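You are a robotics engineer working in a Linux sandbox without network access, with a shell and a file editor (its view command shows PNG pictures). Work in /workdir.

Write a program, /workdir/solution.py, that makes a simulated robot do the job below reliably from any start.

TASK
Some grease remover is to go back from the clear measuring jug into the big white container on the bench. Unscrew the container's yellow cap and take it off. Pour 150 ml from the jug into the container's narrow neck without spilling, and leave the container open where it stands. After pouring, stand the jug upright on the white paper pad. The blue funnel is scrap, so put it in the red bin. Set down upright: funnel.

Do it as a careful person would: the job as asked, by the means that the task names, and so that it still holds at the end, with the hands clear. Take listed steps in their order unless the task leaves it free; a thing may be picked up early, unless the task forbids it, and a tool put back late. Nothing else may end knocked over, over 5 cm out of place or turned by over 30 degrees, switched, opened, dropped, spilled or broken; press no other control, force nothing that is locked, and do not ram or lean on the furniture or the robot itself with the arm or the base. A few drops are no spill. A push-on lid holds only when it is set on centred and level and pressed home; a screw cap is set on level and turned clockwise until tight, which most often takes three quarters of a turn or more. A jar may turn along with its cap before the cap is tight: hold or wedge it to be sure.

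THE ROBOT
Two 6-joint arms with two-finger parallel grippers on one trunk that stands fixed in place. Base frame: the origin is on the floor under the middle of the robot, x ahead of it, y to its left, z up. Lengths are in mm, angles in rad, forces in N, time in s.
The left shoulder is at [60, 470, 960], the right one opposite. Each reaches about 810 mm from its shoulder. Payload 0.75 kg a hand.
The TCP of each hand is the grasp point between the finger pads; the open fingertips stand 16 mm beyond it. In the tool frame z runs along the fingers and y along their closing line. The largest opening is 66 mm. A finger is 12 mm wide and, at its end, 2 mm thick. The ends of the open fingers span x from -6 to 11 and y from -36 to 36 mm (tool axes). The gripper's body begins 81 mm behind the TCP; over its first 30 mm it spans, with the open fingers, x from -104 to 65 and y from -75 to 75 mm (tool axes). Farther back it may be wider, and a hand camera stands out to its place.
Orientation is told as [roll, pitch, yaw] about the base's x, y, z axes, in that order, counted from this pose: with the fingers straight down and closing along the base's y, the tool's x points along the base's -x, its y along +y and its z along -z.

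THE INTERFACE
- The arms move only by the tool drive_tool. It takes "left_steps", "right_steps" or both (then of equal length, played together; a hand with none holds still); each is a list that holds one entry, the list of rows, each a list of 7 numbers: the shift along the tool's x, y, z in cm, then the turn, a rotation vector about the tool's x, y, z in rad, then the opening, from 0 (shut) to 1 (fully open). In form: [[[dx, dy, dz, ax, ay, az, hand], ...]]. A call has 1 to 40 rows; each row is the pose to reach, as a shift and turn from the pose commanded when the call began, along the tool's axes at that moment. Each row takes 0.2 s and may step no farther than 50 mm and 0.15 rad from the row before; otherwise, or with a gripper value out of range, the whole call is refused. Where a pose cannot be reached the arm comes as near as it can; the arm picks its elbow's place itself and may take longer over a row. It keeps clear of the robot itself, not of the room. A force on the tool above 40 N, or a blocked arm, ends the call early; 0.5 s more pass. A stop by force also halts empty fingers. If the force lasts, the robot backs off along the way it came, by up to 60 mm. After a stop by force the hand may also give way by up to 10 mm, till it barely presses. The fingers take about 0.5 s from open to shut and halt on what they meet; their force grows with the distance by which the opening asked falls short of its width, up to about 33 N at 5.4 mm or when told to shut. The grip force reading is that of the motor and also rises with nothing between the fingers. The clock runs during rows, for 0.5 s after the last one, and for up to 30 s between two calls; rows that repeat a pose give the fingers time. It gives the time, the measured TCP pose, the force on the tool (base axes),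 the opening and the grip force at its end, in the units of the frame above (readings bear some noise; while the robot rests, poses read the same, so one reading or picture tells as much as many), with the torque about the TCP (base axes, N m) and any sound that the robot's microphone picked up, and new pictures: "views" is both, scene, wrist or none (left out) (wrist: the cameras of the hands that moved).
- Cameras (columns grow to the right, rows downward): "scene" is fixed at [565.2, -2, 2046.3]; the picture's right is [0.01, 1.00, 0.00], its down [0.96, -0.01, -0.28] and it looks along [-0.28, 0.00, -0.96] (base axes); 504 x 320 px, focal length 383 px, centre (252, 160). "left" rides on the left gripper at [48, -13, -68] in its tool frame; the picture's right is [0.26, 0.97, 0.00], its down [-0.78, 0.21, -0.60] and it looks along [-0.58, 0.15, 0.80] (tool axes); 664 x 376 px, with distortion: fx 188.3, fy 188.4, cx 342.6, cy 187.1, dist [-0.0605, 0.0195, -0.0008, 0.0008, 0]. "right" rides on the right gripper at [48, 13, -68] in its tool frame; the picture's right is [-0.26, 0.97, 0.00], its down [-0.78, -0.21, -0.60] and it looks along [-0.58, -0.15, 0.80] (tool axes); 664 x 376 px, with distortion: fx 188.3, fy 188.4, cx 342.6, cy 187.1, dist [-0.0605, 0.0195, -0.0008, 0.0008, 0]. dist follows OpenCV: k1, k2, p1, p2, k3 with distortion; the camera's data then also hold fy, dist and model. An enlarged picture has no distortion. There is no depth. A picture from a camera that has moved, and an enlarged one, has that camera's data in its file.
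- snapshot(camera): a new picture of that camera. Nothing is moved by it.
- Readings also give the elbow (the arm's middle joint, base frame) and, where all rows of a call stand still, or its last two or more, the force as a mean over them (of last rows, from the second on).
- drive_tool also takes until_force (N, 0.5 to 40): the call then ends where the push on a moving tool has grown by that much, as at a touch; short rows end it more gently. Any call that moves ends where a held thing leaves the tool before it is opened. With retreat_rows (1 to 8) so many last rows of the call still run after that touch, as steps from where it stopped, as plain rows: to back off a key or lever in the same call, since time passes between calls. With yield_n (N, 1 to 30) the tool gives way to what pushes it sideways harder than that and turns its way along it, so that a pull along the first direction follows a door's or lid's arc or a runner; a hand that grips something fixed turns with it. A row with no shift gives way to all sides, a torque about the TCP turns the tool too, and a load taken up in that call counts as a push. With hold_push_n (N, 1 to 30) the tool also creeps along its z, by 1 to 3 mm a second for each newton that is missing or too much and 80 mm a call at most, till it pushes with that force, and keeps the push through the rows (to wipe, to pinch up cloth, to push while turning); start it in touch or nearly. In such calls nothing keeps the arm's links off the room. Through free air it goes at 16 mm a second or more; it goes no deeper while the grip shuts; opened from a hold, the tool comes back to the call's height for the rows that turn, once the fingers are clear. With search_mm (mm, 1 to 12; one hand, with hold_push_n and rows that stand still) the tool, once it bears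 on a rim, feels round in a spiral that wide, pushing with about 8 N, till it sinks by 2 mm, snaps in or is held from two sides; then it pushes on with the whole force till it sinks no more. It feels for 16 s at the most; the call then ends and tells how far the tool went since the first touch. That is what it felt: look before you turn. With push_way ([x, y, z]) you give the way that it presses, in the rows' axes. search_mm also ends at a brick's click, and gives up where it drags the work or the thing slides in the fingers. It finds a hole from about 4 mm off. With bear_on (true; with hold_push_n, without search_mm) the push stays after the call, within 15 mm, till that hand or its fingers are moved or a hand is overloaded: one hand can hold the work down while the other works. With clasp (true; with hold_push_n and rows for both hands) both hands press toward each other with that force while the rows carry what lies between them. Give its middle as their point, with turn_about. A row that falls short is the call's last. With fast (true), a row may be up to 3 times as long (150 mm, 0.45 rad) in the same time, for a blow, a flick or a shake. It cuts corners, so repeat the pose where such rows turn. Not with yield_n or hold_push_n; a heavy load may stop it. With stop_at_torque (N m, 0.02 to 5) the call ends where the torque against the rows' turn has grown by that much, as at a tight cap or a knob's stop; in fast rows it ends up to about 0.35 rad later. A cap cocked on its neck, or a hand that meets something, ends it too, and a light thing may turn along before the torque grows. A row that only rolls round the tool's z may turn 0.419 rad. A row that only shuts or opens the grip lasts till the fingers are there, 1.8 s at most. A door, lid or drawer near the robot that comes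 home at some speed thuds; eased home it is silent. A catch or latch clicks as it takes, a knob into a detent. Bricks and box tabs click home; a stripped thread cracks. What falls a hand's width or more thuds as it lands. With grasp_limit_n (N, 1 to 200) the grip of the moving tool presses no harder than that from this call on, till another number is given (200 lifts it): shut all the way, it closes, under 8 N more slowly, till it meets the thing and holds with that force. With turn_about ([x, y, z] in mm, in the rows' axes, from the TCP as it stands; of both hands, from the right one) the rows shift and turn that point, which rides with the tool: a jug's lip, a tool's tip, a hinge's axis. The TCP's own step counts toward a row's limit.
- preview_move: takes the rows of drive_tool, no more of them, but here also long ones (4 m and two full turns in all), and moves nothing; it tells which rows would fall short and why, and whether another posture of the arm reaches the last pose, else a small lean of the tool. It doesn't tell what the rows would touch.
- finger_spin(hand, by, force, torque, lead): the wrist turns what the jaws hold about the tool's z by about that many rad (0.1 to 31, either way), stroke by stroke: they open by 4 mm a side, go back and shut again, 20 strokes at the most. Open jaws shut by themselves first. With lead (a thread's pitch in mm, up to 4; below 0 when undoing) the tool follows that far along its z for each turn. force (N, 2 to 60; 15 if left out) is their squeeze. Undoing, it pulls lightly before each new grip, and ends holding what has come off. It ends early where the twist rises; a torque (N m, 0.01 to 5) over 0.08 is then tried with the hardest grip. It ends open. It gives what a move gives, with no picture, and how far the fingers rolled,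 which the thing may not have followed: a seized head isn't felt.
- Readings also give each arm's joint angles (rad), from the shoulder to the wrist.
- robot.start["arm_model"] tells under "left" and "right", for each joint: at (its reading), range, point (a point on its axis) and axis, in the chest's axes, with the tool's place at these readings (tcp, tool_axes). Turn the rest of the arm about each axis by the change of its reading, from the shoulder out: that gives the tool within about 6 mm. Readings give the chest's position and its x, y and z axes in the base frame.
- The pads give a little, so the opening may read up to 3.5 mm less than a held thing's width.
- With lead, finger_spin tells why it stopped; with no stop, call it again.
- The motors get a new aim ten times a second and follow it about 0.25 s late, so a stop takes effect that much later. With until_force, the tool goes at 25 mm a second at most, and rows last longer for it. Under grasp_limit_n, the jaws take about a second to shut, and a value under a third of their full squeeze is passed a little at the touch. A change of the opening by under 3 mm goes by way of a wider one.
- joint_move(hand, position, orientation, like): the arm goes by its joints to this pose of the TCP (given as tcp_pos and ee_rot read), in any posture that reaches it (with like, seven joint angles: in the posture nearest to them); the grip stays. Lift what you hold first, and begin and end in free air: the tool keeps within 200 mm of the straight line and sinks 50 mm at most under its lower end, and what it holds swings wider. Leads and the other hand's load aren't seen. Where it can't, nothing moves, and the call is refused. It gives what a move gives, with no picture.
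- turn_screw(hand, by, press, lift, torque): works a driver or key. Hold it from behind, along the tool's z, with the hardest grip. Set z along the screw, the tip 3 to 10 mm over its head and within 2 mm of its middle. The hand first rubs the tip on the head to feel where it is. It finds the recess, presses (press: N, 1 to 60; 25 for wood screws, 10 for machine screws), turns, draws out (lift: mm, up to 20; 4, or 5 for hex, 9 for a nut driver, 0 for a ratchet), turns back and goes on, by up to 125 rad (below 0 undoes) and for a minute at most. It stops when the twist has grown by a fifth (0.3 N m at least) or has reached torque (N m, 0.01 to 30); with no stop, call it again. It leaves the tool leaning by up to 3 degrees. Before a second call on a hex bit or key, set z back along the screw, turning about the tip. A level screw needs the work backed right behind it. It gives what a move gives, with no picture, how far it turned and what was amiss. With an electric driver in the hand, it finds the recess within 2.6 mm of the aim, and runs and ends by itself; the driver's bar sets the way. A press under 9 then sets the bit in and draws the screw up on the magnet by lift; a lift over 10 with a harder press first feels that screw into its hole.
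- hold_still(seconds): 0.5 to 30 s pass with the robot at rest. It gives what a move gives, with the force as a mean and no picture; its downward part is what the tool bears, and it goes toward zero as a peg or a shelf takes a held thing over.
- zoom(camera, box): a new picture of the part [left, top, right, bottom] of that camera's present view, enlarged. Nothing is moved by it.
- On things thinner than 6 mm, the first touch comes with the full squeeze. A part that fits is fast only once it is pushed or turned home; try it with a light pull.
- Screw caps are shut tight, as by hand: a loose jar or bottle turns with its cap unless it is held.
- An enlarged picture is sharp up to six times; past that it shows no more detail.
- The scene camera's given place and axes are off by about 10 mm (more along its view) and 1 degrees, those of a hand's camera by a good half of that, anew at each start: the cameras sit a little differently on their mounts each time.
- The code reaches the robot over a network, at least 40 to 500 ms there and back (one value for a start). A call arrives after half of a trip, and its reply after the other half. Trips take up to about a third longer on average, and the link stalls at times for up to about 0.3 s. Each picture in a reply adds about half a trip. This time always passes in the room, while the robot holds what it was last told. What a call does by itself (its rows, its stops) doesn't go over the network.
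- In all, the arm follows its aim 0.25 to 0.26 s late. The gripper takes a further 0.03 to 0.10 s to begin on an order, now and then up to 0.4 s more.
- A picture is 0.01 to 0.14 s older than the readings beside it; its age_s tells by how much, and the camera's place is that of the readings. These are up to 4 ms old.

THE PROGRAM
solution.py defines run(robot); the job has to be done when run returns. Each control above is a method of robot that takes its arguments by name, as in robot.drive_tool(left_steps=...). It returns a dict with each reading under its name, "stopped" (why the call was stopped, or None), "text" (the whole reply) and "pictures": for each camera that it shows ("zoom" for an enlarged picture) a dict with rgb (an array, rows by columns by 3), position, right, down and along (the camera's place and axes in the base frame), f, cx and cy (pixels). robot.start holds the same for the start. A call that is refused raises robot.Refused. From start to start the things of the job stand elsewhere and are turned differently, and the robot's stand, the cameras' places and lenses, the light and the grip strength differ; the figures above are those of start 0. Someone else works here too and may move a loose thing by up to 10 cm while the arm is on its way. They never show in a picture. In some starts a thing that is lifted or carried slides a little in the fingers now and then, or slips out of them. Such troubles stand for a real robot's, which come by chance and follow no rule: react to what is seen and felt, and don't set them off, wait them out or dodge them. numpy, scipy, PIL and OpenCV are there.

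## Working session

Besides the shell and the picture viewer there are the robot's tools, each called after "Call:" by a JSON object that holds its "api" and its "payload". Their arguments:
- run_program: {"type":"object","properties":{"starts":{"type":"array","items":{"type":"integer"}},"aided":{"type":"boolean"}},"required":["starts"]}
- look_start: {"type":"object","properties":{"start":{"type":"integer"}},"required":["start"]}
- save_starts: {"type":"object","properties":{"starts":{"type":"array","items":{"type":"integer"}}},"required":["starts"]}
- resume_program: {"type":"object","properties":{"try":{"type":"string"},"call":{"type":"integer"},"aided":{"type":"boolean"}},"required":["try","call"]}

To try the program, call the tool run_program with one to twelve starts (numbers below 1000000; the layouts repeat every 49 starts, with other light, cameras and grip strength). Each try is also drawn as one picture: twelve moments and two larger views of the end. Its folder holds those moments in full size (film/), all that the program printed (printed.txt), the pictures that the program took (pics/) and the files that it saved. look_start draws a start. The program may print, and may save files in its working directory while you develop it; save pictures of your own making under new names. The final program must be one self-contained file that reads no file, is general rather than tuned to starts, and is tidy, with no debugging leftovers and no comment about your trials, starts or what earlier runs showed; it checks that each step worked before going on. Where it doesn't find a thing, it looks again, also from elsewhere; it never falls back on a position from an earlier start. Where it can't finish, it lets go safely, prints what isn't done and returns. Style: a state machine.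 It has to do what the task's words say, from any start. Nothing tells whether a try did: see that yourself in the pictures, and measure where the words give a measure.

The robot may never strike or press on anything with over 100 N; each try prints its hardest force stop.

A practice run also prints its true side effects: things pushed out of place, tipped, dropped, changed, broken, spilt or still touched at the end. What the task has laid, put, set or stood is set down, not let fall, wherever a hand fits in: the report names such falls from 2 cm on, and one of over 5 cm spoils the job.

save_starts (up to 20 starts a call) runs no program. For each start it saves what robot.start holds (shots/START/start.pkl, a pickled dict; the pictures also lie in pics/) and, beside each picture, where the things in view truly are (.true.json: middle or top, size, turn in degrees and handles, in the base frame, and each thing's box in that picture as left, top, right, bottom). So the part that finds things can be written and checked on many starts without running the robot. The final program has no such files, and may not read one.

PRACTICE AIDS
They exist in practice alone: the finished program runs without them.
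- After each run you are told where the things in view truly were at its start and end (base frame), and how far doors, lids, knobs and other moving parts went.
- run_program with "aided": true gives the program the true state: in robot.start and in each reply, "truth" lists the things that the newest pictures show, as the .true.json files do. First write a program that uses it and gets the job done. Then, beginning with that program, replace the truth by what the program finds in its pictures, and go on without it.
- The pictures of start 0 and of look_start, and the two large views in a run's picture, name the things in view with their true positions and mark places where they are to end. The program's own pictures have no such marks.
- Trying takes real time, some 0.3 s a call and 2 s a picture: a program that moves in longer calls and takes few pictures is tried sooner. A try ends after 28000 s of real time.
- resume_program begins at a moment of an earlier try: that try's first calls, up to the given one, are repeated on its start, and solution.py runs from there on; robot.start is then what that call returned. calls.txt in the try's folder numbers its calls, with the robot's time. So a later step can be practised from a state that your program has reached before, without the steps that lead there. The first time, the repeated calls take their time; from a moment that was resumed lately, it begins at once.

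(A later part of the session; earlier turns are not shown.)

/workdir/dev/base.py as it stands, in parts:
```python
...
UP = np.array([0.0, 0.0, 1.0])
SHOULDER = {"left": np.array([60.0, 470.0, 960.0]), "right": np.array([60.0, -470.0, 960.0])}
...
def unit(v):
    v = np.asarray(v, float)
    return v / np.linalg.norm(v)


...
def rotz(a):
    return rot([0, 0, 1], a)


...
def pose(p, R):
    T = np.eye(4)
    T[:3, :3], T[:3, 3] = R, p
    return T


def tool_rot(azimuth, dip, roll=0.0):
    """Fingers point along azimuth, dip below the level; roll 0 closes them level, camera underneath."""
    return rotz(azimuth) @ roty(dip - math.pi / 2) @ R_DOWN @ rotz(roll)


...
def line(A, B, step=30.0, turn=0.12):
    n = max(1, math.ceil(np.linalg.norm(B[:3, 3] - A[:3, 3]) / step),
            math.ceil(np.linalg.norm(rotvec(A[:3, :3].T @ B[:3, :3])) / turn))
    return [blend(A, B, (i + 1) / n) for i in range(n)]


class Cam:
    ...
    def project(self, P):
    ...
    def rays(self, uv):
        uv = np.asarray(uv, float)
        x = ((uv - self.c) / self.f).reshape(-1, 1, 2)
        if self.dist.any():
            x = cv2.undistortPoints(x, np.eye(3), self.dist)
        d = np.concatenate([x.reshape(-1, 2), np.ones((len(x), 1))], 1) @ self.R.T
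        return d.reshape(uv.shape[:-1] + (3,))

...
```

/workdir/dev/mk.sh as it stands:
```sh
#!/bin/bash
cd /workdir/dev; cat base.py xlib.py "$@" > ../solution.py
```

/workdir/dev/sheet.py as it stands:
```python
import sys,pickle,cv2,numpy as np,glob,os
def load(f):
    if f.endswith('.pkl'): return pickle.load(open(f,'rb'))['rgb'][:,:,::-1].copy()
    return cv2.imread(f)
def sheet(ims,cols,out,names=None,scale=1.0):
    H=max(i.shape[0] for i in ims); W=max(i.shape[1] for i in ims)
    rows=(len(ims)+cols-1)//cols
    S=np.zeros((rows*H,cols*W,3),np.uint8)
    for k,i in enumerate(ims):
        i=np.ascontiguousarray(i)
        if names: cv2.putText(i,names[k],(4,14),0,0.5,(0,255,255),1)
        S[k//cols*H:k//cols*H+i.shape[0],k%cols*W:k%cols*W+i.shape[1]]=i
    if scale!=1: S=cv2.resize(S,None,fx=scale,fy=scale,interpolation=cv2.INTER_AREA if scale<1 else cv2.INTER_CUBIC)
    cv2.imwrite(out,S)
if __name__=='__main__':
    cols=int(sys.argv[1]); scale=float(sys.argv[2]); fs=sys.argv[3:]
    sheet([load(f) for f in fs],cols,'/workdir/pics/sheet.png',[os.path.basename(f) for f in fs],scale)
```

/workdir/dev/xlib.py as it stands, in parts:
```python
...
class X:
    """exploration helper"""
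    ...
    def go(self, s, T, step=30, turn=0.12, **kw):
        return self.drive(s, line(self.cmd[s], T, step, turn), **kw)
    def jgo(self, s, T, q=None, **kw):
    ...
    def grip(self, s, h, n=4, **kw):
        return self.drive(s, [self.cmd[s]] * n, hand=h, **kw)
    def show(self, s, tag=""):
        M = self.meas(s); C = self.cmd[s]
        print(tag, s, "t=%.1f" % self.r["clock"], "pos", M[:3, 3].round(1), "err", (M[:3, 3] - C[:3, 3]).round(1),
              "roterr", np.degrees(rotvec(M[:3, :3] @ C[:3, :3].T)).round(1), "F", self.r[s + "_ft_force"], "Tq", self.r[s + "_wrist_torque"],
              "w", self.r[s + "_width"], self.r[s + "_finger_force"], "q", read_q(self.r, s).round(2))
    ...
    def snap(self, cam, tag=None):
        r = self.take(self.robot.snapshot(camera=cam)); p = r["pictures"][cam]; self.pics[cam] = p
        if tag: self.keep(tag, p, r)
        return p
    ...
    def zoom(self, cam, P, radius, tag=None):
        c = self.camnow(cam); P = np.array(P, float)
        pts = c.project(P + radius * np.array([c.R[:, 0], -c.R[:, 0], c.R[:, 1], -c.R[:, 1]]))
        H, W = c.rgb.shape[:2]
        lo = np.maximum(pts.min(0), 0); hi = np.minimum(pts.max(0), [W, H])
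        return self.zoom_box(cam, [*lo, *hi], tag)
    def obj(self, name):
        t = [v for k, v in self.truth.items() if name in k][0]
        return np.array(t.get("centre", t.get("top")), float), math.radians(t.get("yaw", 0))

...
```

Call:
{"api": "run_program", "payload": {"starts": [1,2,3,4,5,6,8,10,14,19,27,28], "aided": true}}

```text
start 1: the program ran to its end; ended at 2 s after 5 calls; force stops 0; side effects: none; picture: runs/006_start1/film.png
truly, at the start (base frame, mm): grease remover container middle [292.0, 50.0, 941.0], turned 90.0 degrees; measuring jug middle [306.0, -253.0, 872.0], turned 91.0 degrees; inspection pad middle [447.0, -253.0, 804.0], turned -98.0 degrees; funnel middle [291.0, 258.0, 862.0], turned -177.0 degrees; reject bin top [447.0, 10.0, 804.0], turned 0.0 degrees; steel ring middle [607.0, 490.0, 893.0], turned -20.0 degrees; air valve middle [592.0, -450.0, 860.0], turned to 0.0 degrees (shut 0.0, open 90.0); lid middle [292.0, 50.0, 1075.0], turned 90.0 degrees
truly, at the end (base frame, mm): grease remover container middle [292.0, 50.0, 941.0], turned 90.0 degrees; measuring jug middle [306.0, -253.0, 872.0], turned 91.0 degrees; inspection pad middle [447.0, -253.0, 804.0], turned -98.0 degrees; funnel middle [291.0, 258.0, 862.0], turned -177.0 degrees; reject bin top [447.0, 10.0, 804.0], turned 0.0 degrees; steel ring middle [607.0, 490.0, 893.0], turned -20.0 degrees; air valve middle [592.0, -450.0, 860.0], turned to 0.0 degrees (shut 0.0, open 90.0); lid middle [292.0, 50.0, 1075.0], turned 90.0 degrees
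truly, parts that move: air valve turns from 0 (shut) to 90 (open) degrees: 0 at the start, 0 to 0 on the way, 0 at the end

start 2: the program ran to its end; ended at 1 s after 5 calls; force stops 0; side effects: none; picture: runs/006_start2/film.png
truly, at the start (base frame, mm): grease remover container middle [309.0, 50.0, 941.0], turned 90.0 degrees; measuring jug middle [309.0, -240.0, 872.0], turned -90.0 degrees; inspection pad middle [522.0, -287.0, 804.0], turned -95.0 degrees; funnel middle [337.0, 340.0, 862.0], turned 154.0 degrees; reject bin top [464.0, 10.0, 804.0], turned 0.0 degrees; steel ring middle [607.0, 490.0, 893.0], turned -20.0 degrees; air valve middle [592.0, -450.0, 860.0], turned to 0.0 degrees (shut 0.0, open 90.0); lid middle [309.0, 50.0, 1075.0], turned 90.0 degrees
truly, at the end (base frame, mm): grease remover container middle [309.0, 50.0, 941.0], turned 90.0 degrees; measuring jug middle [309.0, -240.0, 872.0], turned -90.0 degrees; inspection pad middle [522.0, -287.0, 804.0], turned -95.0 degrees; funnel middle [337.0, 340.0, 862.0], turned 154.0 degrees; reject bin top [464.0, 10.0, 804.0], turned 0.0 degrees; steel ring middle [607.0, 490.0, 893.0], turned -20.0 degrees; air valve middle [592.0, -450.0, 860.0], turned to 0.0 degrees (shut 0.0, open 90.0); lid middle [309.0, 50.0, 1075.0], turned 90.0 degrees
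truly, parts that move: air valve turns from 0 (shut) to 90 (open) degrees: 0 at the start, 0 to 0 on the way, 0 at the end

start 3: the program ran to its end; ended at 2 s after 5 calls; force stops 0; side effects: none; picture: runs/006_start3/film.png
truly, at the start (base frame, mm): grease remover container middle [380.0, 0.0, 941.0], turned 90.0 degrees; measuring jug middle [395.0, -270.0, 872.0], turned 81.0 degrees; inspection pad middle [570.0, -256.0, 804.0], turned 0.0 degrees; funnel middle [400.0, 234.0, 862.0], turned 21.0 degrees; reject bin top [535.0, -40.0, 804.0], turned 0.0 degrees; steel ring middle [657.0, 440.0, 893.0], turned -20.0 degrees
truly, at the end (base frame, mm): grease remover container middle [380.0, 0.0, 941.0], turned 90.0 degrees; measuring jug middle [395.0, -270.0, 872.0], turned 81.0 degrees; inspection pad middle [570.0, -256.0, 804.0], turned 0.0 degrees; funnel middle [400.0, 234.0, 862.0], turned 21.0 degrees; reject bin top [535.0, -40.0, 804.0], turned 0.0 degrees; steel ring middle [657.0, 440.0, 893.0], turned -20.0 degrees

start 4: the program ran to its end; ended at 1 s after 5 calls; force stops 0; side effects: none; picture: runs/006_start4/film.png
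truly, at the start (base frame, mm): grease remover container middle [284.0, 100.0, 941.0], turned 90.0 degrees; measuring jug middle [284.0, -165.0, 872.0], turned -90.0 degrees; inspection pad middle [438.0, -141.0, 804.0], turned -177.0 degrees; funnel middle [408.0, 296.0, 862.0], turned -145.0 degrees; reject bin top [439.0, 60.0, 804.0], turned 0.0 degrees; lid middle [284.0, 100.0, 1075.0], turned 90.0 degrees; steel ring middle [607.0, 540.0, 893.0], turned -20.0 degrees; air valve middle [592.0, -400.0, 860.0], turned to 0.0 degrees (shut 0.0, open 90.0)
truly, at the end (base frame, mm): grease remover container middle [284.0, 100.0, 941.0], turned 90.0 degrees; measuring jug middle [284.0, -165.0, 872.0], turned -90.0 degrees; inspection pad middle [438.0, -141.0, 804.0], turned -177.0 degrees; funnel middle [408.0, 296.0, 862.0], turned -145.0 degrees; reject bin top [439.0, 60.0, 804.0], turned 0.0 degrees; lid middle [284.0, 100.0, 1075.0], turned 90.0 degrees; steel ring middle [607.0, 540.0, 893.0], turned -20.0 degrees; air valve middle [592.0, -400.0, 860.0], turned to 0.0 degrees (shut 0.0, open 90.0)
truly, parts that move: air valve turns from 0 (shut) to 90 (open) degrees: 0 at the start, 0 to 0 on the way, 0 at the end

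start 5: the program ran to its end; ended at 3 s after 5 calls; force stops 0; side effects: none; picture: runs/006_start5/film.png
truly, at the start (base frame, mm): grease remover container middle [398.0, 50.0, 941.0], turned 90.0 degrees; measuring jug middle [391.0, -175.0, 872.0], turned -84.0 degrees; inspection pad middle [481.0, -392.0, 804.0], turned 17.0 degrees; funnel middle [531.0, 273.0, 862.0], turned -30.0 degrees; reject bin top [553.0, 10.0, 804.0], turned 0.0 degrees; lid middle [398.0, 50.0, 1075.0], turned 90.0 degrees
truly, at the end (base frame, mm): grease remover container middle [398.0, 50.0, 941.0], turned 90.0 degrees; measuring jug middle [391.0, -175.0, 872.0], turned -84.0 degrees; inspection pad middle [481.0, -392.0, 804.0], turned 17.0 degrees; funnel middle [531.0, 273.0, 862.0], turned -30.0 degrees; reject bin top [553.0, 10.0, 804.0], turned 0.0 degrees; lid middle [398.0, 50.0, 1075.0], turned 90.0 degrees

start 6: the program ran to its end; ended at 1 s after 5 calls; force stops 0; side effects: none; picture: runs/006_start6/film.png
truly, at the start (base frame, mm): grease remover container middle [283.0, -56.0, 941.0], turned -92.0 degrees; measuring jug middle [305.0, -243.0, 872.0], turned 7.0 degrees; inspection pad middle [410.0, -480.0, 804.0], turned 126.0 degrees; funnel middle [331.0, 193.0, 862.0], turned -50.0 degrees; reject bin top [467.0, -40.0, 804.0], turned 0.0 degrees; steel ring middle [607.0, 440.0, 893.0], turned -20.0 degrees; air valve middle [592.0, -500.0, 860.0], turned to 0.0 degrees (shut 0.0, open 90.0); lid middle [283.0, -56.0, 1075.0], turned -92.0 degrees
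truly, at the end (base frame, mm): grease remover container middle [283.0, -56.0, 941.0], turned -92.0 degrees; measuring jug middle [305.0, -243.0, 872.0], turned 7.0 degrees; inspection pad middle [410.0, -480.0, 804.0], turned 126.0 degrees; funnel middle [331.0, 193.0, 862.0], turned -50.0 degrees; reject bin top [467.0, -40.0, 804.0], turned 0.0 degrees; steel ring middle [607.0, 440.0, 893.0], turned -20.0 degrees; air valve middle [592.0, -500.0, 860.0], turned to 0.0 degrees (shut 0.0, open 90.0); lid middle [283.0, -56.0, 1075.0], turned -92.0 degrees
truly, parts that move: air valve turns from 0 (shut) to 90 (open) degrees: 0 at the start, 0 to 0 on the way, 0 at the end

start 8: the program ran to its end; ended at 0 s after 5 calls; force stops 0; side effects: none; picture: runs/006_start8/film.png
truly, at the start (base frame, mm): grease remover container middle [299.0, 50.0, 941.0], turned 90.0 degrees; measuring jug middle [314.0, -286.0, 872.0], turned -90.0 degrees; inspection pad middle [475.0, -434.0, 804.0], turned 97.0 degrees; funnel middle [544.0, 214.0, 862.0], turned -13.0 degrees; reject bin top [454.0, 10.0, 804.0], turned 0.0 degrees; steel ring middle [607.0, 490.0, 893.0], turned -20.0 degrees; air valve middle [592.0, -450.0, 860.0], turned to 0.0 degrees (shut 0.0, open 90.0); lid middle [299.0, 50.0, 1075.0], turned 90.0 degrees
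truly, at the end (base frame, mm): grease remover container middle [299.0, 50.0, 941.0], turned 90.0 degrees; measuring jug middle [314.0, -286.0, 872.0], turned -90.0 degrees; inspection pad middle [475.0, -434.0, 804.0], turned 97.0 degrees; funnel middle [544.0, 214.0, 862.0], turned -13.0 degrees; reject bin top [454.0, 10.0, 804.0], turned 0.0 degrees; steel ring middle [607.0, 490.0, 893.0], turned -20.0 degrees; air valve middle [592.0, -450.0, 860.0], turned to 0.0 degrees (shut 0.0, open 90.0); lid middle [299.0, 50.0, 1075.0], turned 90.0 degrees
truly, parts that move: air valve turns from 0 (shut) to 90 (open) degrees: 0 at the start, 0 to 0 on the way, 0 at the end

start 10: the program ran to its end; ended at 2 s after 5 calls; force stops 0; side effects: none; picture: runs/006_start10/film.png
truly, at the start (base frame, mm): grease remover container middle [350.0, 24.0, 941.0], turned 90.0 degrees; measuring jug middle [327.0, -334.0, 872.0], turned 20.0 degrees; inspection pad middle [517.0, -288.0, 804.0], turned -108.0 degrees; funnel middle [388.0, 296.0, 862.0], turned -79.0 degrees; reject bin top [505.0, -16.0, 804.0], turned 0.0 degrees; steel ring middle [607.0, 440.0, 893.0], turned -20.0 degrees; air valve middle [592.0, -500.0, 860.0], turned to 0.0 degrees (shut 0.0, open 90.0)
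truly, at the end (base frame, mm): grease remover container middle [350.0, 24.0, 941.0], turned 90.0 degrees; measuring jug middle [327.0, -334.0, 872.0], turned 20.0 degrees; inspection pad middle [517.0, -288.0, 804.0], turned -108.0 degrees; funnel middle [388.0, 296.0, 862.0], turned -79.0 degrees; reject bin top [505.0, -16.0, 804.0], turned 0.0 degrees; steel ring middle [607.0, 440.0, 893.0], turned -20.0 degrees; air valve middle [592.0, -500.0, 860.0], turned to 0.0 degrees (shut 0.0, open 90.0)
truly, parts that move: air valve turns from 0 (shut) to 90 (open) degrees: 0 at the start, 0 to 0 on the way, 0 at the end

start 14: the program ran to its end; ended at 2 s after 5 calls; force stops 0; side effects: none; picture: runs/006_start14/film.png
truly, at the start (base frame, mm): grease remover container middle [296.0, 50.0, 941.0], turned 90.0 degrees; measuring jug middle [385.0, -238.0, 872.0], turned 147.0 degrees; inspection pad middle [434.0, -433.0, 804.0], turned -101.0 degrees; funnel middle [492.0, 264.0, 862.0], turned 106.0 degrees; reject bin top [451.0, 10.0, 804.0], turned 0.0 degrees; steel ring middle [607.0, 490.0, 893.0], turned -20.0 degrees; air valve middle [592.0, -450.0, 860.0], turned to 0.0 degrees (shut 0.0, open 90.0); lid middle [296.0, 50.0, 1075.0], turned 90.0 degrees
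truly, at the end (base frame, mm): grease remover container middle [296.0, 50.0, 941.0], turned 90.0 degrees; measuring jug middle [385.0, -238.0, 872.0], turned 147.0 degrees; inspection pad middle [434.0, -433.0, 804.0], turned -101.0 degrees; funnel middle [492.0, 264.0, 862.0], turned 106.0 degrees; reject bin top [451.0, 10.0, 804.0], turned 0.0 degrees; steel ring middle [607.0, 490.0, 893.0], turned -20.0 degrees; air valve middle [592.0, -450.0, 860.0], turned to 0.0 degrees (shut 0.0, open 90.0); lid middle [296.0, 50.0, 1075.0], turned 90.0 degrees
truly, parts that move: air valve turns from 0 (shut) to 90 (open) degrees: 0 at the start, 0 to 0 on the way, 0 at the end

start 19: the program ran to its end; ended at 1 s after 5 calls; force stops 0; side effects: none; picture: runs/006_start19/film.png
truly, at the start (base frame, mm): grease remover container middle [307.0, 52.0, 941.0], turned -10.0 degrees; measuring jug middle [326.0, -275.0, 872.0], turned -94.0 degrees; inspection pad middle [526.0, -158.0, 804.0], turned -168.0 degrees; funnel middle [393.0, 319.0, 862.0], turned -36.0 degrees; reject bin top [505.0, 42.0, 804.0], turned 0.0 degrees; steel ring middle [607.0, 490.0, 893.0], turned -20.0 degrees; air valve middle [592.0, -450.0, 860.0], turned to 0.0 degrees (shut 0.0, open 90.0); lid middle [307.0, 52.0, 1075.0], turned -10.0 degrees
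truly, at the end (base frame, mm): grease remover container middle [307.0, 52.0, 941.0], turned -10.0 degrees; measuring jug middle [326.0, -275.0, 872.0], turned -94.0 degrees; inspection pad middle [526.0, -158.0, 804.0], turned -168.0 degrees; funnel middle [393.0, 319.0, 862.0], turned -36.0 degrees; reject bin top [505.0, 42.0, 804.0], turned 0.0 degrees; steel ring middle [607.0, 490.0, 893.0], turned -20.0 degrees; air valve middle [592.0, -450.0, 860.0], turned to 0.0 degrees (shut 0.0, open 90.0); lid middle [307.0, 52.0, 1075.0], turned -10.0 degrees
truly, parts that move: air valve turns from 0 (shut) to 90 (open) degrees: 0 at the start, 0 to 0 on the way, 0 at the end

start 27: the program ran to its end; ended at 1 s after 5 calls; force stops 0; side effects: none; picture: runs/006_start27/film.png
truly, at the start (base frame, mm): grease remover container middle [284.0, 0.0, 941.0], turned 90.0 degrees; measuring jug middle [291.0, -298.0, 872.0], turned -85.0 degrees; inspection pad middle [462.0, -469.0, 804.0], turned -69.0 degrees; funnel middle [365.0, 198.0, 862.0], turned -30.0 degrees; reject bin top [439.0, -40.0, 804.0], turned 0.0 degrees; steel ring middle [607.0, 440.0, 893.0], turned -20.0 degrees; air valve middle [592.0, -500.0, 860.0], turned to 0.0 degrees (shut 0.0, open 90.0)
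truly, at the end (base frame, mm): grease remover container middle [284.0, 0.0, 941.0], turned 90.0 degrees; measuring jug middle [291.0, -298.0, 872.0], turned -85.0 degrees; inspection pad middle [462.0, -469.0, 804.0], turned -69.0 degrees; funnel middle [365.0, 198.0, 862.0], turned -30.0 degrees; reject bin top [439.0, -40.0, 804.0], turned 0.0 degrees; steel ring middle [607.0, 440.0, 893.0], turned -20.0 degrees; air valve middle [592.0, -500.0, 860.0], turned to 0.0 degrees (shut 0.0, open 90.0)
truly, parts that move: air valve turns from 0 (shut) to 90 (open) degrees: 0 at the start, 0 to 0 on the way, 0 at the end

start 28: the program ran to its end; ended at 1 s after 5 calls; force stops 0; side effects: none; picture: runs/006_start28/film.png
truly, at the start (base frame, mm): grease remover container middle [308.0, 29.0, 941.0], turned -104.0 degrees; measuring jug middle [323.0, -245.0, 872.0], turned 166.0 degrees; inspection pad middle [518.0, -268.0, 804.0], turned 175.0 degrees; funnel middle [344.0, 232.0, 862.0], turned 16.0 degrees; reject bin top [505.0, -19.0, 804.0], turned 0.0 degrees; steel ring middle [607.0, 440.0, 893.0], turned -20.0 degrees; air valve middle [592.0, -500.0, 860.0], turned to 0.0 degrees (shut 0.0, open 90.0); lid middle [308.0, 29.0, 1075.0], turned -104.0 degrees
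truly, at the end (base frame, mm): grease remover container middle [308.0, 29.0, 941.0], turned -104.0 degrees; measuring jug middle [323.0, -245.0, 872.0], turned 166.0 degrees; inspection pad middle [518.0, -268.0, 804.0], turned 175.0 degrees; funnel middle [344.0, 232.0, 862.0], turned 16.0 degrees; reject bin top [505.0, -19.0, 804.0], turned 0.0 degrees; steel ring middle [607.0, 440.0, 893.0], turned -20.0 degrees; air valve middle [592.0, -500.0, 860.0], turned to 0.0 degrees (shut 0.0, open 90.0); lid middle [308.0, 29.0, 1075.0], turned -104.0 degrees
truly, parts that move: air valve turns from 0 (shut) to 90 (open) degrees: 0 at the start, 0 to 0 on the way, 0 at the end
```

```bash
cd /workdir/runs; python3 /workdir/dev/sheet.py 4 0.8 006_start{1,2,3,4,5,6,8,10,14,19,27,28}/s_jug.pkl
```

```text
(no output)
```

View /workdir/pics/sheet.png

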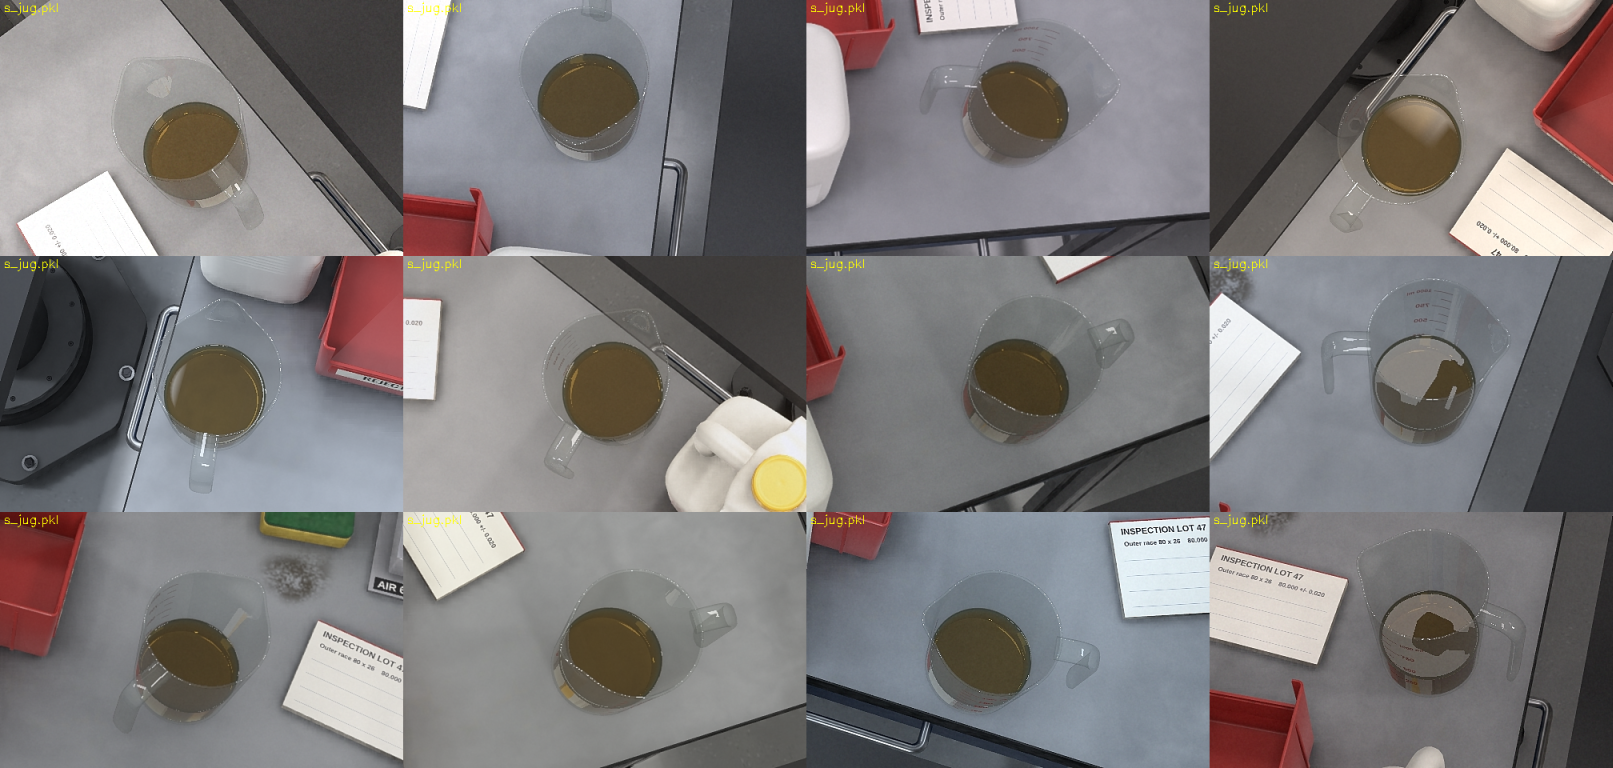

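```bash
cd /workdir/dev; cat > off.py <<'EOF'
import pickle,json,glob,sys,os
exec(open('/workdir/dev/base.py').read())
sys.path.insert(0,'/workdir/dev')
from sheet import sheet
def P(f): return pickle.load(open(f if f.startswith('/') else '/workdir/runs/'+f,'rb'))
def truth(s): return {t['name'].split()[-1]:t for c in ('left','right','scene') for t in json.load(open(f'/workdir/shots/{s}/pics/000_{c}.true.json'))['things']}
def sample(img,uv):
    uv=np.asarray(uv,np.float32); sh=uv.shape[:-1]; u=uv.reshape(-1,sh[-1],2)-0.5
    o=cv2.remap(img,u[...,0],u[...,1],cv2.INTER_LINEAR,borderMode=cv2.BORDER_REPLICATE)
    return o.reshape(sh+img.shape[2:])
EOF
cat > jugshape.py <<'EOF'
exec(open('/workdir/dev/off.py').read())
fs=[(s,f'006_start{s}/s_jug.pkl') for s in (1,2,3,4,5,6,8,10,14,19,27,28)]+[(0,'004_start0/s_jug.pkl'),(16,'005_start16/s_jug.pkl')]
acc=0;acc2=0
for s,f in fs:
    c=Cam(P(f)); t=truth(s)['jug']; yaw=math.radians(t['yaw']); o=np.array(t['centre'],float); o[2]=0
    g=cv2.cvtColor(c.rgb,cv2.COLOR_RGB2GRAY).astype(np.float32)
    E=np.clip(g-cv2.medianBlur(g.astype(np.uint8),7),0,25); E=cv2.GaussianBlur(E,(0,0),0.7)
    a=np.linspace(-2.3,2.3,200)
    best=None
    for R in (57,58,59,60):
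        ring=np.stack([R*np.cos(a)-14,R*np.sin(a),a*0+944],-1)@rotz(yaw).T+o
        D=np.array([(dx,dy,0) for dx in np.arange(-45,45,0.7) for dy in np.arange(-45,45,0.7)])
        sc=sample(E,c.project(ring[None]+D[:,None])).mean(1); k=sc.argmax()
        if best is None or sc[k]>best[0]: best=(sc[k],R,D[k])
    print(s,np.round(best[0],1),best[1],best[2].round(1))
    v,u=np.mgrid[-80:80:0.25,-90:120:0.25]
    for z in (944,):
        Q=np.stack([u-14,v,u*0+z],-1)@rotz(yaw).T+o+best[2]
        acc=acc+sample(E,c.project(Q))
    gx=cv2.GaussianBlur(g,(0,0),0.8); G=np.clip(np.hypot(cv2.Sobel(gx,5,1,0),cv2.Sobel(gx,5,0,1))/8,0,4)
    Q=np.stack([u-14,v,u*0+930],-1)@rotz(yaw).T+o+best[2]; acc2=acc2+sample(G,c.project(Q))
ims=[]
for A in (acc,acc2):
    im=cv2.cvtColor(np.clip(A/A.max()*400,0,255).astype(np.uint8) if A is acc else (A/A.max()*255).astype(np.uint8),cv2.COLOR_GRAY2BGR)
    for x in range(-80,120,20): cv2.line(im,((x+90)*4,312),((x+90)*4,328),(0,0,255)); cv2.putText(im,str(x),((x+90)*4-10,345),0,0.4,(0,255,255))
    for y in range(-60,80,20): cv2.line(im,(352,(y+80)*4),(368,(y+80)*4),(0,0,255))
    ims.append(im)
sheet(ims,2,'/workdir/pics/sheet.png',scale=0.9)
a=np.radians(np.arange(0,181,5)); r=np.arange(50,80,0.1)
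for sg in (1,-1):
    print([round(float(r[sample(cv2.GaussianBlur(acc,(0,0),2),np.stack([(r*np.cos(b)+90)*4+.5,(sg*r*np.sin(b)+80)*4+.5],-1)[None])[0].argmax()]),1) for b in a])
EOF
python3 jugshape.py
```

```text
1 6.7 59 [16.6  4.7  0. ]
2 4.1 59 [ 20.1 -30.3   0. ]
3 6.3 59 [ 25.7 -21.2   0. ]
4 7.3 58 [  6.8 -12.1   0. ]
5 7.7 59 [13.8 -0.2  0. ]
6 6.0 58 [-0.9  6.1  0. ]
8 4.8 59 [  0.5 -17.    0. ]
10 5.7 59 [ -9.3 -16.3   0. ]
14 5.7 58 [-17.    3.3   0. ]
19 4.9 59 [-13.5  -7.9   0. ]
27 4.9 58 [-16.3  18.    0. ]
28 5.2 58 [-12.1 -21.9   0. ]
0 8.6 59 [-18.4   5.4   0. ]
16 6.4 57 [-8.6 16.6  0. ]
[75.7, 58.4, 58.6, 58.8, 58.8, 58.5, 58.7, 58.9, 58.9, 58.6, 58.8, 58.9, 59.1, 59.0, 59.1, 58.7, 58.8, 58.7, 58.7, 58.5, 58.4, 58.2, 58.0, 58.3, 58.6, 58.4, 58.6, 58.7, 58.7, 58.6, 59.2, 60.1, 61.8, 63.7, 67.0, 69.3, 70.0]
[75.7, 58.7, 58.6, 58.5, 58.7, 58.5, 58.6, 58.6, 58.5, 58.7, 58.5, 58.4, 58.6, 58.5, 58.7, 58.7, 58.7, 58.5, 58.8, 58.5, 58.4, 58.5, 58.4, 58.6, 58.7, 58.6, 58.5, 58.6, 58.7, 58.7, 59.4, 60.2, 61.9, 64.4, 66.8, 69.3, 70.0]
```

View /workdir/pics/sheet.png

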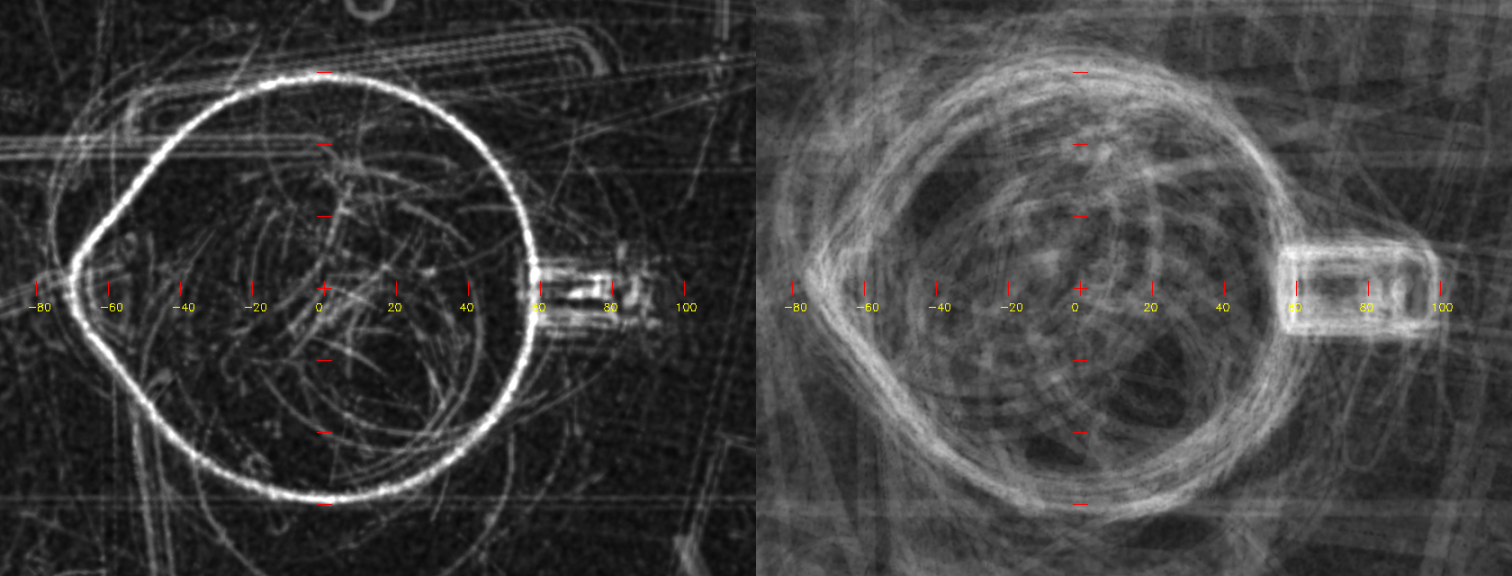

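```bash
cd /workdir/dev; cat > vis0.py <<'EOF'

def sample(img, uv):
    uv = np.asarray(uv, np.float32) - 0.5
    flat = uv.reshape(-1, uv.shape[-2], 2)
    out = cv2.remap(img, flat[..., 0], flat[..., 1], cv2.INTER_LINEAR, borderMode=cv2.BORDER_REPLICATE)
    return out.reshape(uv.shape[:-1] + img.shape[2:])


def grey_gains(rgb):
    px = rgb.reshape(-1, 3).astype(np.float32)
    px = px[(px.min(1) > 60) & (px.max(1) < 240) & (np.ptp(px, axis=1) < 0.25 * px.max(1))]
    return np.median(px[:, 1:2] / px, axis=0).astype(np.float32)


def tint(rgb, gains, name):
    r, g, b = cv2.split(cv2.GaussianBlur(rgb.astype(np.float32), (0, 0), 0.6) * gains)
    total = (r + g + b) / 3 + 25
    if name == "yellow":
        return np.clip((np.minimum(r, g) - b) / total / 0.45, 0, 1)
    if name == "brown":
        return np.clip((np.minimum(r, g) - b) / total / 0.15, -0.3, 1)
    if name == "blue":
        return np.clip((b - r) / total / 0.5, 0, 1)
    if name == "red":
        return np.clip((r - np.maximum(g, b)) / total / 0.5, 0, 1)


def ring(r, z, n=48):
    a = np.arange(n) * 2 * math.pi / n
    return np.stack([r * np.cos(a), r * np.sin(a), np.full(n, float(z))], 1)


def hull_segments(uv):
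    i = cv2.convexHull(uv.astype(np.float32), returnPoints=False)[:, 0]
    return np.stack([i, np.roll(i, -1)], 1)


def probes(uv, segments, spacing):
    d = uv[segments[:, 1]] - uv[segments[:, 0]]
    size = np.linalg.norm(d, axis=1) + 1e-9
    end = np.cumsum(size)
    s = np.arange(spacing / 2, end[-1], max(spacing, end[-1] / 300))
    k = np.searchsorted(end, s)
    t = 1 - (end[k] - s) / size[k]
    return segments[k], t[:, None], np.stack([d[k, 1], -d[k, 0]], 1) / size[k, None]


def fit_outline(cam, score, model, x0, spread, reaches=(16, 10, 6, 3, 2), segments=hull_segments, floor=0.15):
    x0, spread = np.array(x0, float), np.array(spread, float)
    x = x0.copy()
    H, W = score.shape
    for reach in reaches:
        uv = cam.project(model(x))
        seg, t, n = probes(uv, segments(uv), 3.0)
        at = lambda p: (lambda q: q[seg[:, 0]] * (1 - t) + q[seg[:, 1]] * t)(cam.project(model(p)))
        c = at(x)
        blur = max(1.0, reach / 5)
        o = np.arange(-reach - 3 * blur, reach + 3 * blur + 0.01, 0.5)
        side = np.stack([-n[:, 1], n[:, 0]], 1)
        prof = sum(sample(score, (c + k * side)[:, None] + o[None, :, None] * n[:, None]) for k in (-1, 0, 1)) / 3
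        k = np.arange(-int(6 * blur), int(6 * blur) + 1) * 0.5
        kern = -k * np.exp(-k ** 2 / 2 / blur ** 2)
        resp = cv2.filter2D(prof, -1, (kern / kern[kern > 0].sum())[None].astype(np.float32), borderType=cv2.BORDER_REPLICATE)
        j = np.clip((resp * np.exp(-(o / reach) ** 2 / 2) * (np.abs(o) <= reach)).argmax(1), 1, len(o) - 2)
        a, b, e = (resp[np.arange(len(j)), j + k] for k in (-1, 0, 1))
        goal = (c * n).sum(1) + o[j] + 0.5 * np.clip((e - a) / (2 * np.maximum(2 * b - a - e, 1e-6)), -1, 1)
        inside = (c[:, 0] > 2) & (c[:, 0] < W - 2) & (c[:, 1] > 2) & (c[:, 1] < H - 2)
        trust = np.clip(b / floor - 0.5, 0, 1) * inside
        for _ in range(4):
            now = (at(x) * n).sum(1)
            J = np.stack([((at(x + 1e-3 * s) * n).sum(1) - now) / 1e-3 for s in np.diag(spread)], 1)
            err = goal - now
            w = trust / (1 + (err / max(0.6, reach / 4)) ** 2) * min(1.0, 60 / len(err)) / max(0.5, reach / 6) ** 2
            x += spread * np.linalg.solve(J.T @ (J * w[:, None]) + np.eye(len(x)), J.T @ (w * err) - (x - x0) / spread)
    good = trust * (np.abs(goal - (at(x) * n).sum(1)) < 1.5)
    return x, good.sum() / len(good)


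def blobs(mask, least=12):
    n, labels, stats, centres = cv2.connectedComponentsWithStats(mask.astype(np.uint8))
    return [np.argwhere(labels == i)[:, ::-1] + 0.5 for i in range(1, n) if stats[i, 4] >= least]


def placed(points, x):
    return points @ Rot.from_rotvec([x[3], x[4], 0]).as_matrix().T + x[:3]


CAP = np.vstack([ring(24, -11), ring(24, 9), ring(22.5, 11)])
FLOOR, R_FLOOR, TAPER = 3.0, 50.0, 0.053


def liquid(level, lean=0.0, across=0.0, n=64):
    """Corners of the liquid in the jug's frame (x toward the handle): surface z = level - lean * x - across * y."""
    e = ring(1, 0, n)
    slope = e[:, 0] * lean + e[:, 1] * across
    h = (level - FLOOR - R_FLOOR * slope) / (1 + TAPER * slope)
    low = e * R_FLOOR + UP * FLOOR
    top = low + np.maximum(h, 0)[:, None] * (e * TAPER + UP)
    g = np.array([lean, across, 0.0])
    back = np.minimum(level - FLOOR - R_FLOOR * slope, 0)[:, None] * g / max(g @ g, 1e-9)
    return np.vstack([low + back, top + back])
EOF
cat > xv.py <<'EOF'

def see_cap(x, side, guess, tag=None):
    gains = grey_gains(x.robot.start["pictures"][side]["rgb"]) if side in (x.robot.start.get("pictures") or {}) else grey_gains(x.snap(side)["rgb"])
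    c = Cam(x.zoom(side, guess, 60, tag)); S = tint(c.rgb, gains, "yellow")
    b = max(blobs(S > 0.6), key=len)
    m = lambda p: placed(CAP, p)
    d = unit(c.rays(b.mean(0)))
    p = c.p + d * np.linalg.norm(guess - c.p)
    for _ in range(3):
        a = cv2.contourArea(cv2.convexHull(c.project(CAP + p).astype(np.float32)))
        p = c.p + (p - c.p) * math.sqrt(a / len(b))
    r, q = fit_outline(c, S, m, [*p, 0, 0], [20, 20, 20, 0.07, 0.07])
    print("cap seen", r[:3].round(1), np.degrees(r[3:]).round(1), round(q, 2))
    return r[:3]
def tr(x, tag=""):
    x.snap("scene")
    print(tag, [(k.split()[-1], t["centre"], t.get("yaw"), t.get("tilt")) for k, t in x.truth.items() if k.split()[-1] in ("container", "lid", "jug")])
EOF
cat > e4.py <<'EOF'

def run(robot):
    x = X(robot)
    cap, _ = x.obj("lid"); s = "right"
    az0 = math.atan2(*(cap - SHOULDER[s])[1::-1]); dip = math.radians(35)
    R = tool_rot(az0 - 0.6, dip)
    x.jgo(s, pose(cap - 110 * R[:, 2] + [0, 0, 20], R)); x.show(s)
    g = see_cap(x, s, cap, "cap0")
    x.go(s, pose(g - 55 * R[:, 2], R)); x.show(s)
    g = see_cap(x, s, g, "cap1")
    x.go(s, pose(g + [0, 0, 2], R), step=15); x.show(s)
    x.snap(s, "cap2")
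    x.grip(s, 0.0); x.show(s); tr(x, "gripped")
    x.snap(s, "cap3")
    for k in range(1, 7):
        x.go(s, pose(g + [0, 0, 2], rotz(0.2 * k) @ R), turn=0.05); x.show(s); tr(x, k)
    x.grip(s, 1.0); tr(x, "released")
EOF
./mk.sh vis0.py xv.py e4.py
```

```text
(no output)
```

Call:
{"api": "run_program", "payload": {"starts": [2], "aided": true}}

```text
start 2: the program ran to its end; ended at 22 s after 23 calls; force stops 0; side effects: none; picture: runs/007_start2/film.png
truly, at the start (base frame, mm): grease remover container middle [309.0, 50.0, 941.0], turned 90.0 degrees; measuring jug middle [309.0, -240.0, 872.0], turned -90.0 degrees; inspection pad middle [522.0, -287.0, 804.0], turned -95.0 degrees; funnel middle [337.0, 340.0, 862.0], turned 154.0 degrees; reject bin top [464.0, 10.0, 804.0], turned 0.0 degrees; steel ring middle [607.0, 490.0, 893.0], turned -20.0 degrees; air valve middle [592.0, -450.0, 860.0], turned to 0.0 degrees (shut 0.0, open 90.0); lid middle [309.0, 50.0, 1075.0], turned 90.0 degrees
truly, at the end (base frame, mm): grease remover container middle [306.0, 51.0, 941.0], turned 127.0 degrees; measuring jug middle [309.0, -240.0, 872.0], turned -90.0 degrees; inspection pad middle [522.0, -287.0, 804.0], turned -95.0 degrees; funnel middle [337.0, 340.0, 862.0], turned 154.0 degrees; reject bin top [471.0, 12.0, 806.0], turned 0.0 degrees; lid middle [306.0, 51.0, 1076.0], turned 155.0 degrees; reject bin middle [472.0, 12.0, 864.0], turned 0.0 degrees; height gauge lever middle [607.0, 7.0, 938.0], turned to -0.0 degrees (shut 0.0, open 60.0); gauge platen middle [609.0, 50.0, 838.0], slid to -0.0 (shut 0.0, open 55.0); height gauge middle [629.0, 50.0, 905.0], turned -90.0 degrees; steel ring middle [607.0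, 490.0, 893.0], turned -20.0 degrees; rubber stamp middle [629.0, -95.0, 839.0], turned -90.0 degrees; tool drawer middle [403.0, -130.0, 687.0], slid to 0.0 (shut 0.0, open 360.0)
truly, parts that move: air valve turns from 0 (shut) to 90 (open) degrees: 0 at the start, 0 to 0 on the way, 0 at the end; height gauge lever turns from 0 (shut) to 60 (open) degrees: -0 at the start, -0 to -0 on the way, -0 at the end; gauge platen slides from 0 (shut) to 55 (open) mm: -0 at the start, -0 to -0 on the way, -0 at the end; tool drawer slides from 0 (shut) to 360 (open) mm: 0 at the start, 0 to 0 on the way, 0 at the end
 -1.3 -4.7] roterr [-0.9  0.  -0.2] F [-6.0, -17.7, -3.1] Tq [-0.16, 0.16, -0.25] w 66.0 0.0 q [ 1.35  0.33  1.36 -0.87  0.91  1.18]
 right t=9.2 pos [ 303.1   51.9 1077.5] err [-1.9  0.9  0. ] roterr [-0.4 -0.8  0.2] F [-2.2, -8.5, 2.1] Tq [0.07, -0.05, 0.13] w 46.2 32.8 q [ 1.35  0.33  1.35 -0.88  0.9   1.18]
gripped [('container', [309.0, 50.0, 941.0], 90.0, 0), ('jug', [309.0, -240.0, 872.0], -90.0, 0), ('lid', [309.0, 50.0, 1075.0], 90.0, 0)]
 right t=11.1 pos [ 308.4   51.9 1076.6] err [ 3.4  0.9 -0.9] roterr [-0.3 -1.1 -0.6] F [5.0, 17.4, 10.7] Tq [-0.43, -0.11, -0.82] w 46.2 32.3 q [ 1.28  0.27  1.45 -0.78  0.7   0.98]
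1 [('container', [315.0, 51.0, 941.0], 100.0, 0), ('jug', [309.0, -240.0, 872.0], -90.0, 0), ('lid', [315.0, 51.0, 1075.0], 100.0, 0)]
 right t=12.5 pos [ 309.5   52.4 1075.2] err [ 4.5  1.4 -2.3] roterr [-0.8 -0.9 -0.7] F [3.2, 13.5, 9.5] Tq [-0.5, -0.34, -0.85] w 46.2 32.8 q [ 1.21  0.22  1.51 -0.52  0.53  0.62]
2 [('container', [315.0, 52.0, 941.0], 111.0, 0), ('jug', [309.0, -240.0, 872.0], -90.0, 0), ('lid', [315.0, 52.0, 1075.0], 111.0, 0)]
 right t=14.4 pos [ 309.4   52.4 1073.7] err [ 4.4  1.4 -3.8] roterr [-0.8 -0.4 -1. ] F [5.0, 11.2, 8.0] Tq [-0.47, -0.11, -0.65] w 45.5 31.0 q [ 1.13  0.21  1.53 -0.07  0.45  0.06]
3 [('container', [314.0, 52.0, 941.0], 112.0, 0), ('jug', [309.0, -240.0, 872.0], -90.0, 0), ('lid', [314.0, 52.0, 1076.0], 120.0, 0)]
 right t=16.0 pos [ 304.1   50.  1072.1] err [-0.9 -1.  -5.4] roterr [-0.9 -0.4  0.2] F [-8.2, -9.9, 0.2] Tq [-0.05, -0.56, -0.49] w 45.5 30.7 q [ 1.06  0.21  1.53  0.44  0.51 -0.56]
4 [('container', [308.0, 51.0, 941.0], 120.0, 0), ('jug', [309.0, -240.0, 872.0], -90.0, 0), ('lid', [308.0, 51.0, 1076.0], 132.0, 0)]
 right t=17.5 pos [ 304.    49.2 1070.7] err [-1.  -1.8 -6.8] roterr [-1.2 -0.3 -0.3] F [-12.5, -15.9, 0.4] Tq [0.22, -0.49, -0.7] w 45.5 30.7 q [ 0.99  0.25  1.48  0.7   0.67 -0.92]
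5 [('container', [307.0, 51.0, 941.0], 121.0, 0), ('jug', [309.0, -240.0, 872.0], -90.0, 0), ('lid', [307.0, 51.0, 1076.0], 143.0, 0)]
 right t=19.3 pos [ 304.2   49.5 1069.5] err [-0.8 -1.5 -8. ] roterr [-1.3  0.1 -0.5] F [-12.4, -13.4, 0.3] Tq [0.03, -0.36, -0.81] w 45.9 31.1 q [ 0.93  0.32  1.38  0.84  0.88 -1.15]
6 [('container', [306.0, 51.0, 941.0], 127.0, 0), ('jug', [309.0, -240.0, 872.0], -90.0, 0), ('lid', [306.0, 51.0, 1076.0], 155.0, 0)]
released [('container', [306.0, 51.0, 941.0], 127.0, 0), ('jug', [309.0, -240.0, 872.0], -90.0, 0), ('lid', [306.0, 51.0, 1076.0], 155.0, 0)]
```

```bash
cd /workdir/runs/007_start2; head -6 printed.txt | cut -c1-220; ls film; python3 /workdir/dev/sheet.py 2 1.0 cap0.pkl cap1.pkl cap2.pkl cap3.pkl
```

```text
 right t=4.6 pos [ 231.6    2.8 1152. ] err [ 0.6 -2.1 -6.1] roterr [-1.3 -0.1 -0.4] F [-1.5, -15.7, -7.5] Tq [-0.23, 0.14, -0.22] w 66.0 0.1 q [ 1.5   0.12  1.39 -0.84  1.15  1.13]
cap seen [ 307.6   52.  1077. ] [ 2.4 -1.2] 0.88
 right t=6.0 pos [ 267.    30.6 1109.1] err [-1.6  1.2  0.5] roterr [-0.3 -0.2 -0.1] F [-0.6, 3.7, 6.8] Tq [-0.2, 0.12, -0.19] w 66.0 0.0 q [ 1.42  0.23  1.4  -0.86  1.    1.18]
cap seen [ 305.    51.  1075.5] [ 2.  -1.4] 0.96
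 right t=7.5 pos [ 302.    49.7 1072.8] err [-3.  -1.3 -4.7] roterr [-0.9  0.  -0.2] F [-6.0, -17.7, -3.1] Tq [-0.16, 0.16, -0.25] w 66.0 0.0 q [ 1.35  0.33  1.36 -0.87  0.91  1.18]
 right t=9.2 pos [ 303.1   51.9 1077.5] err [-1.9  0.9  0. ] roterr [-0.4 -0.8  0.2] F [-2.2, -8.5, 2.1] Tq [0.07, -0.05, 0.13] w 46.2 32.8 q [ 1.35  0.33  1.35 -0.88  0.9   1.18]
00_0s.png
01_6s.png
02_9s.png
03_11s.png
04_13s.png
05_14s.png
06_14s.png
07_16s.png
08_18s.png
09_19s.png
10_22s.png
11_22s.png
```

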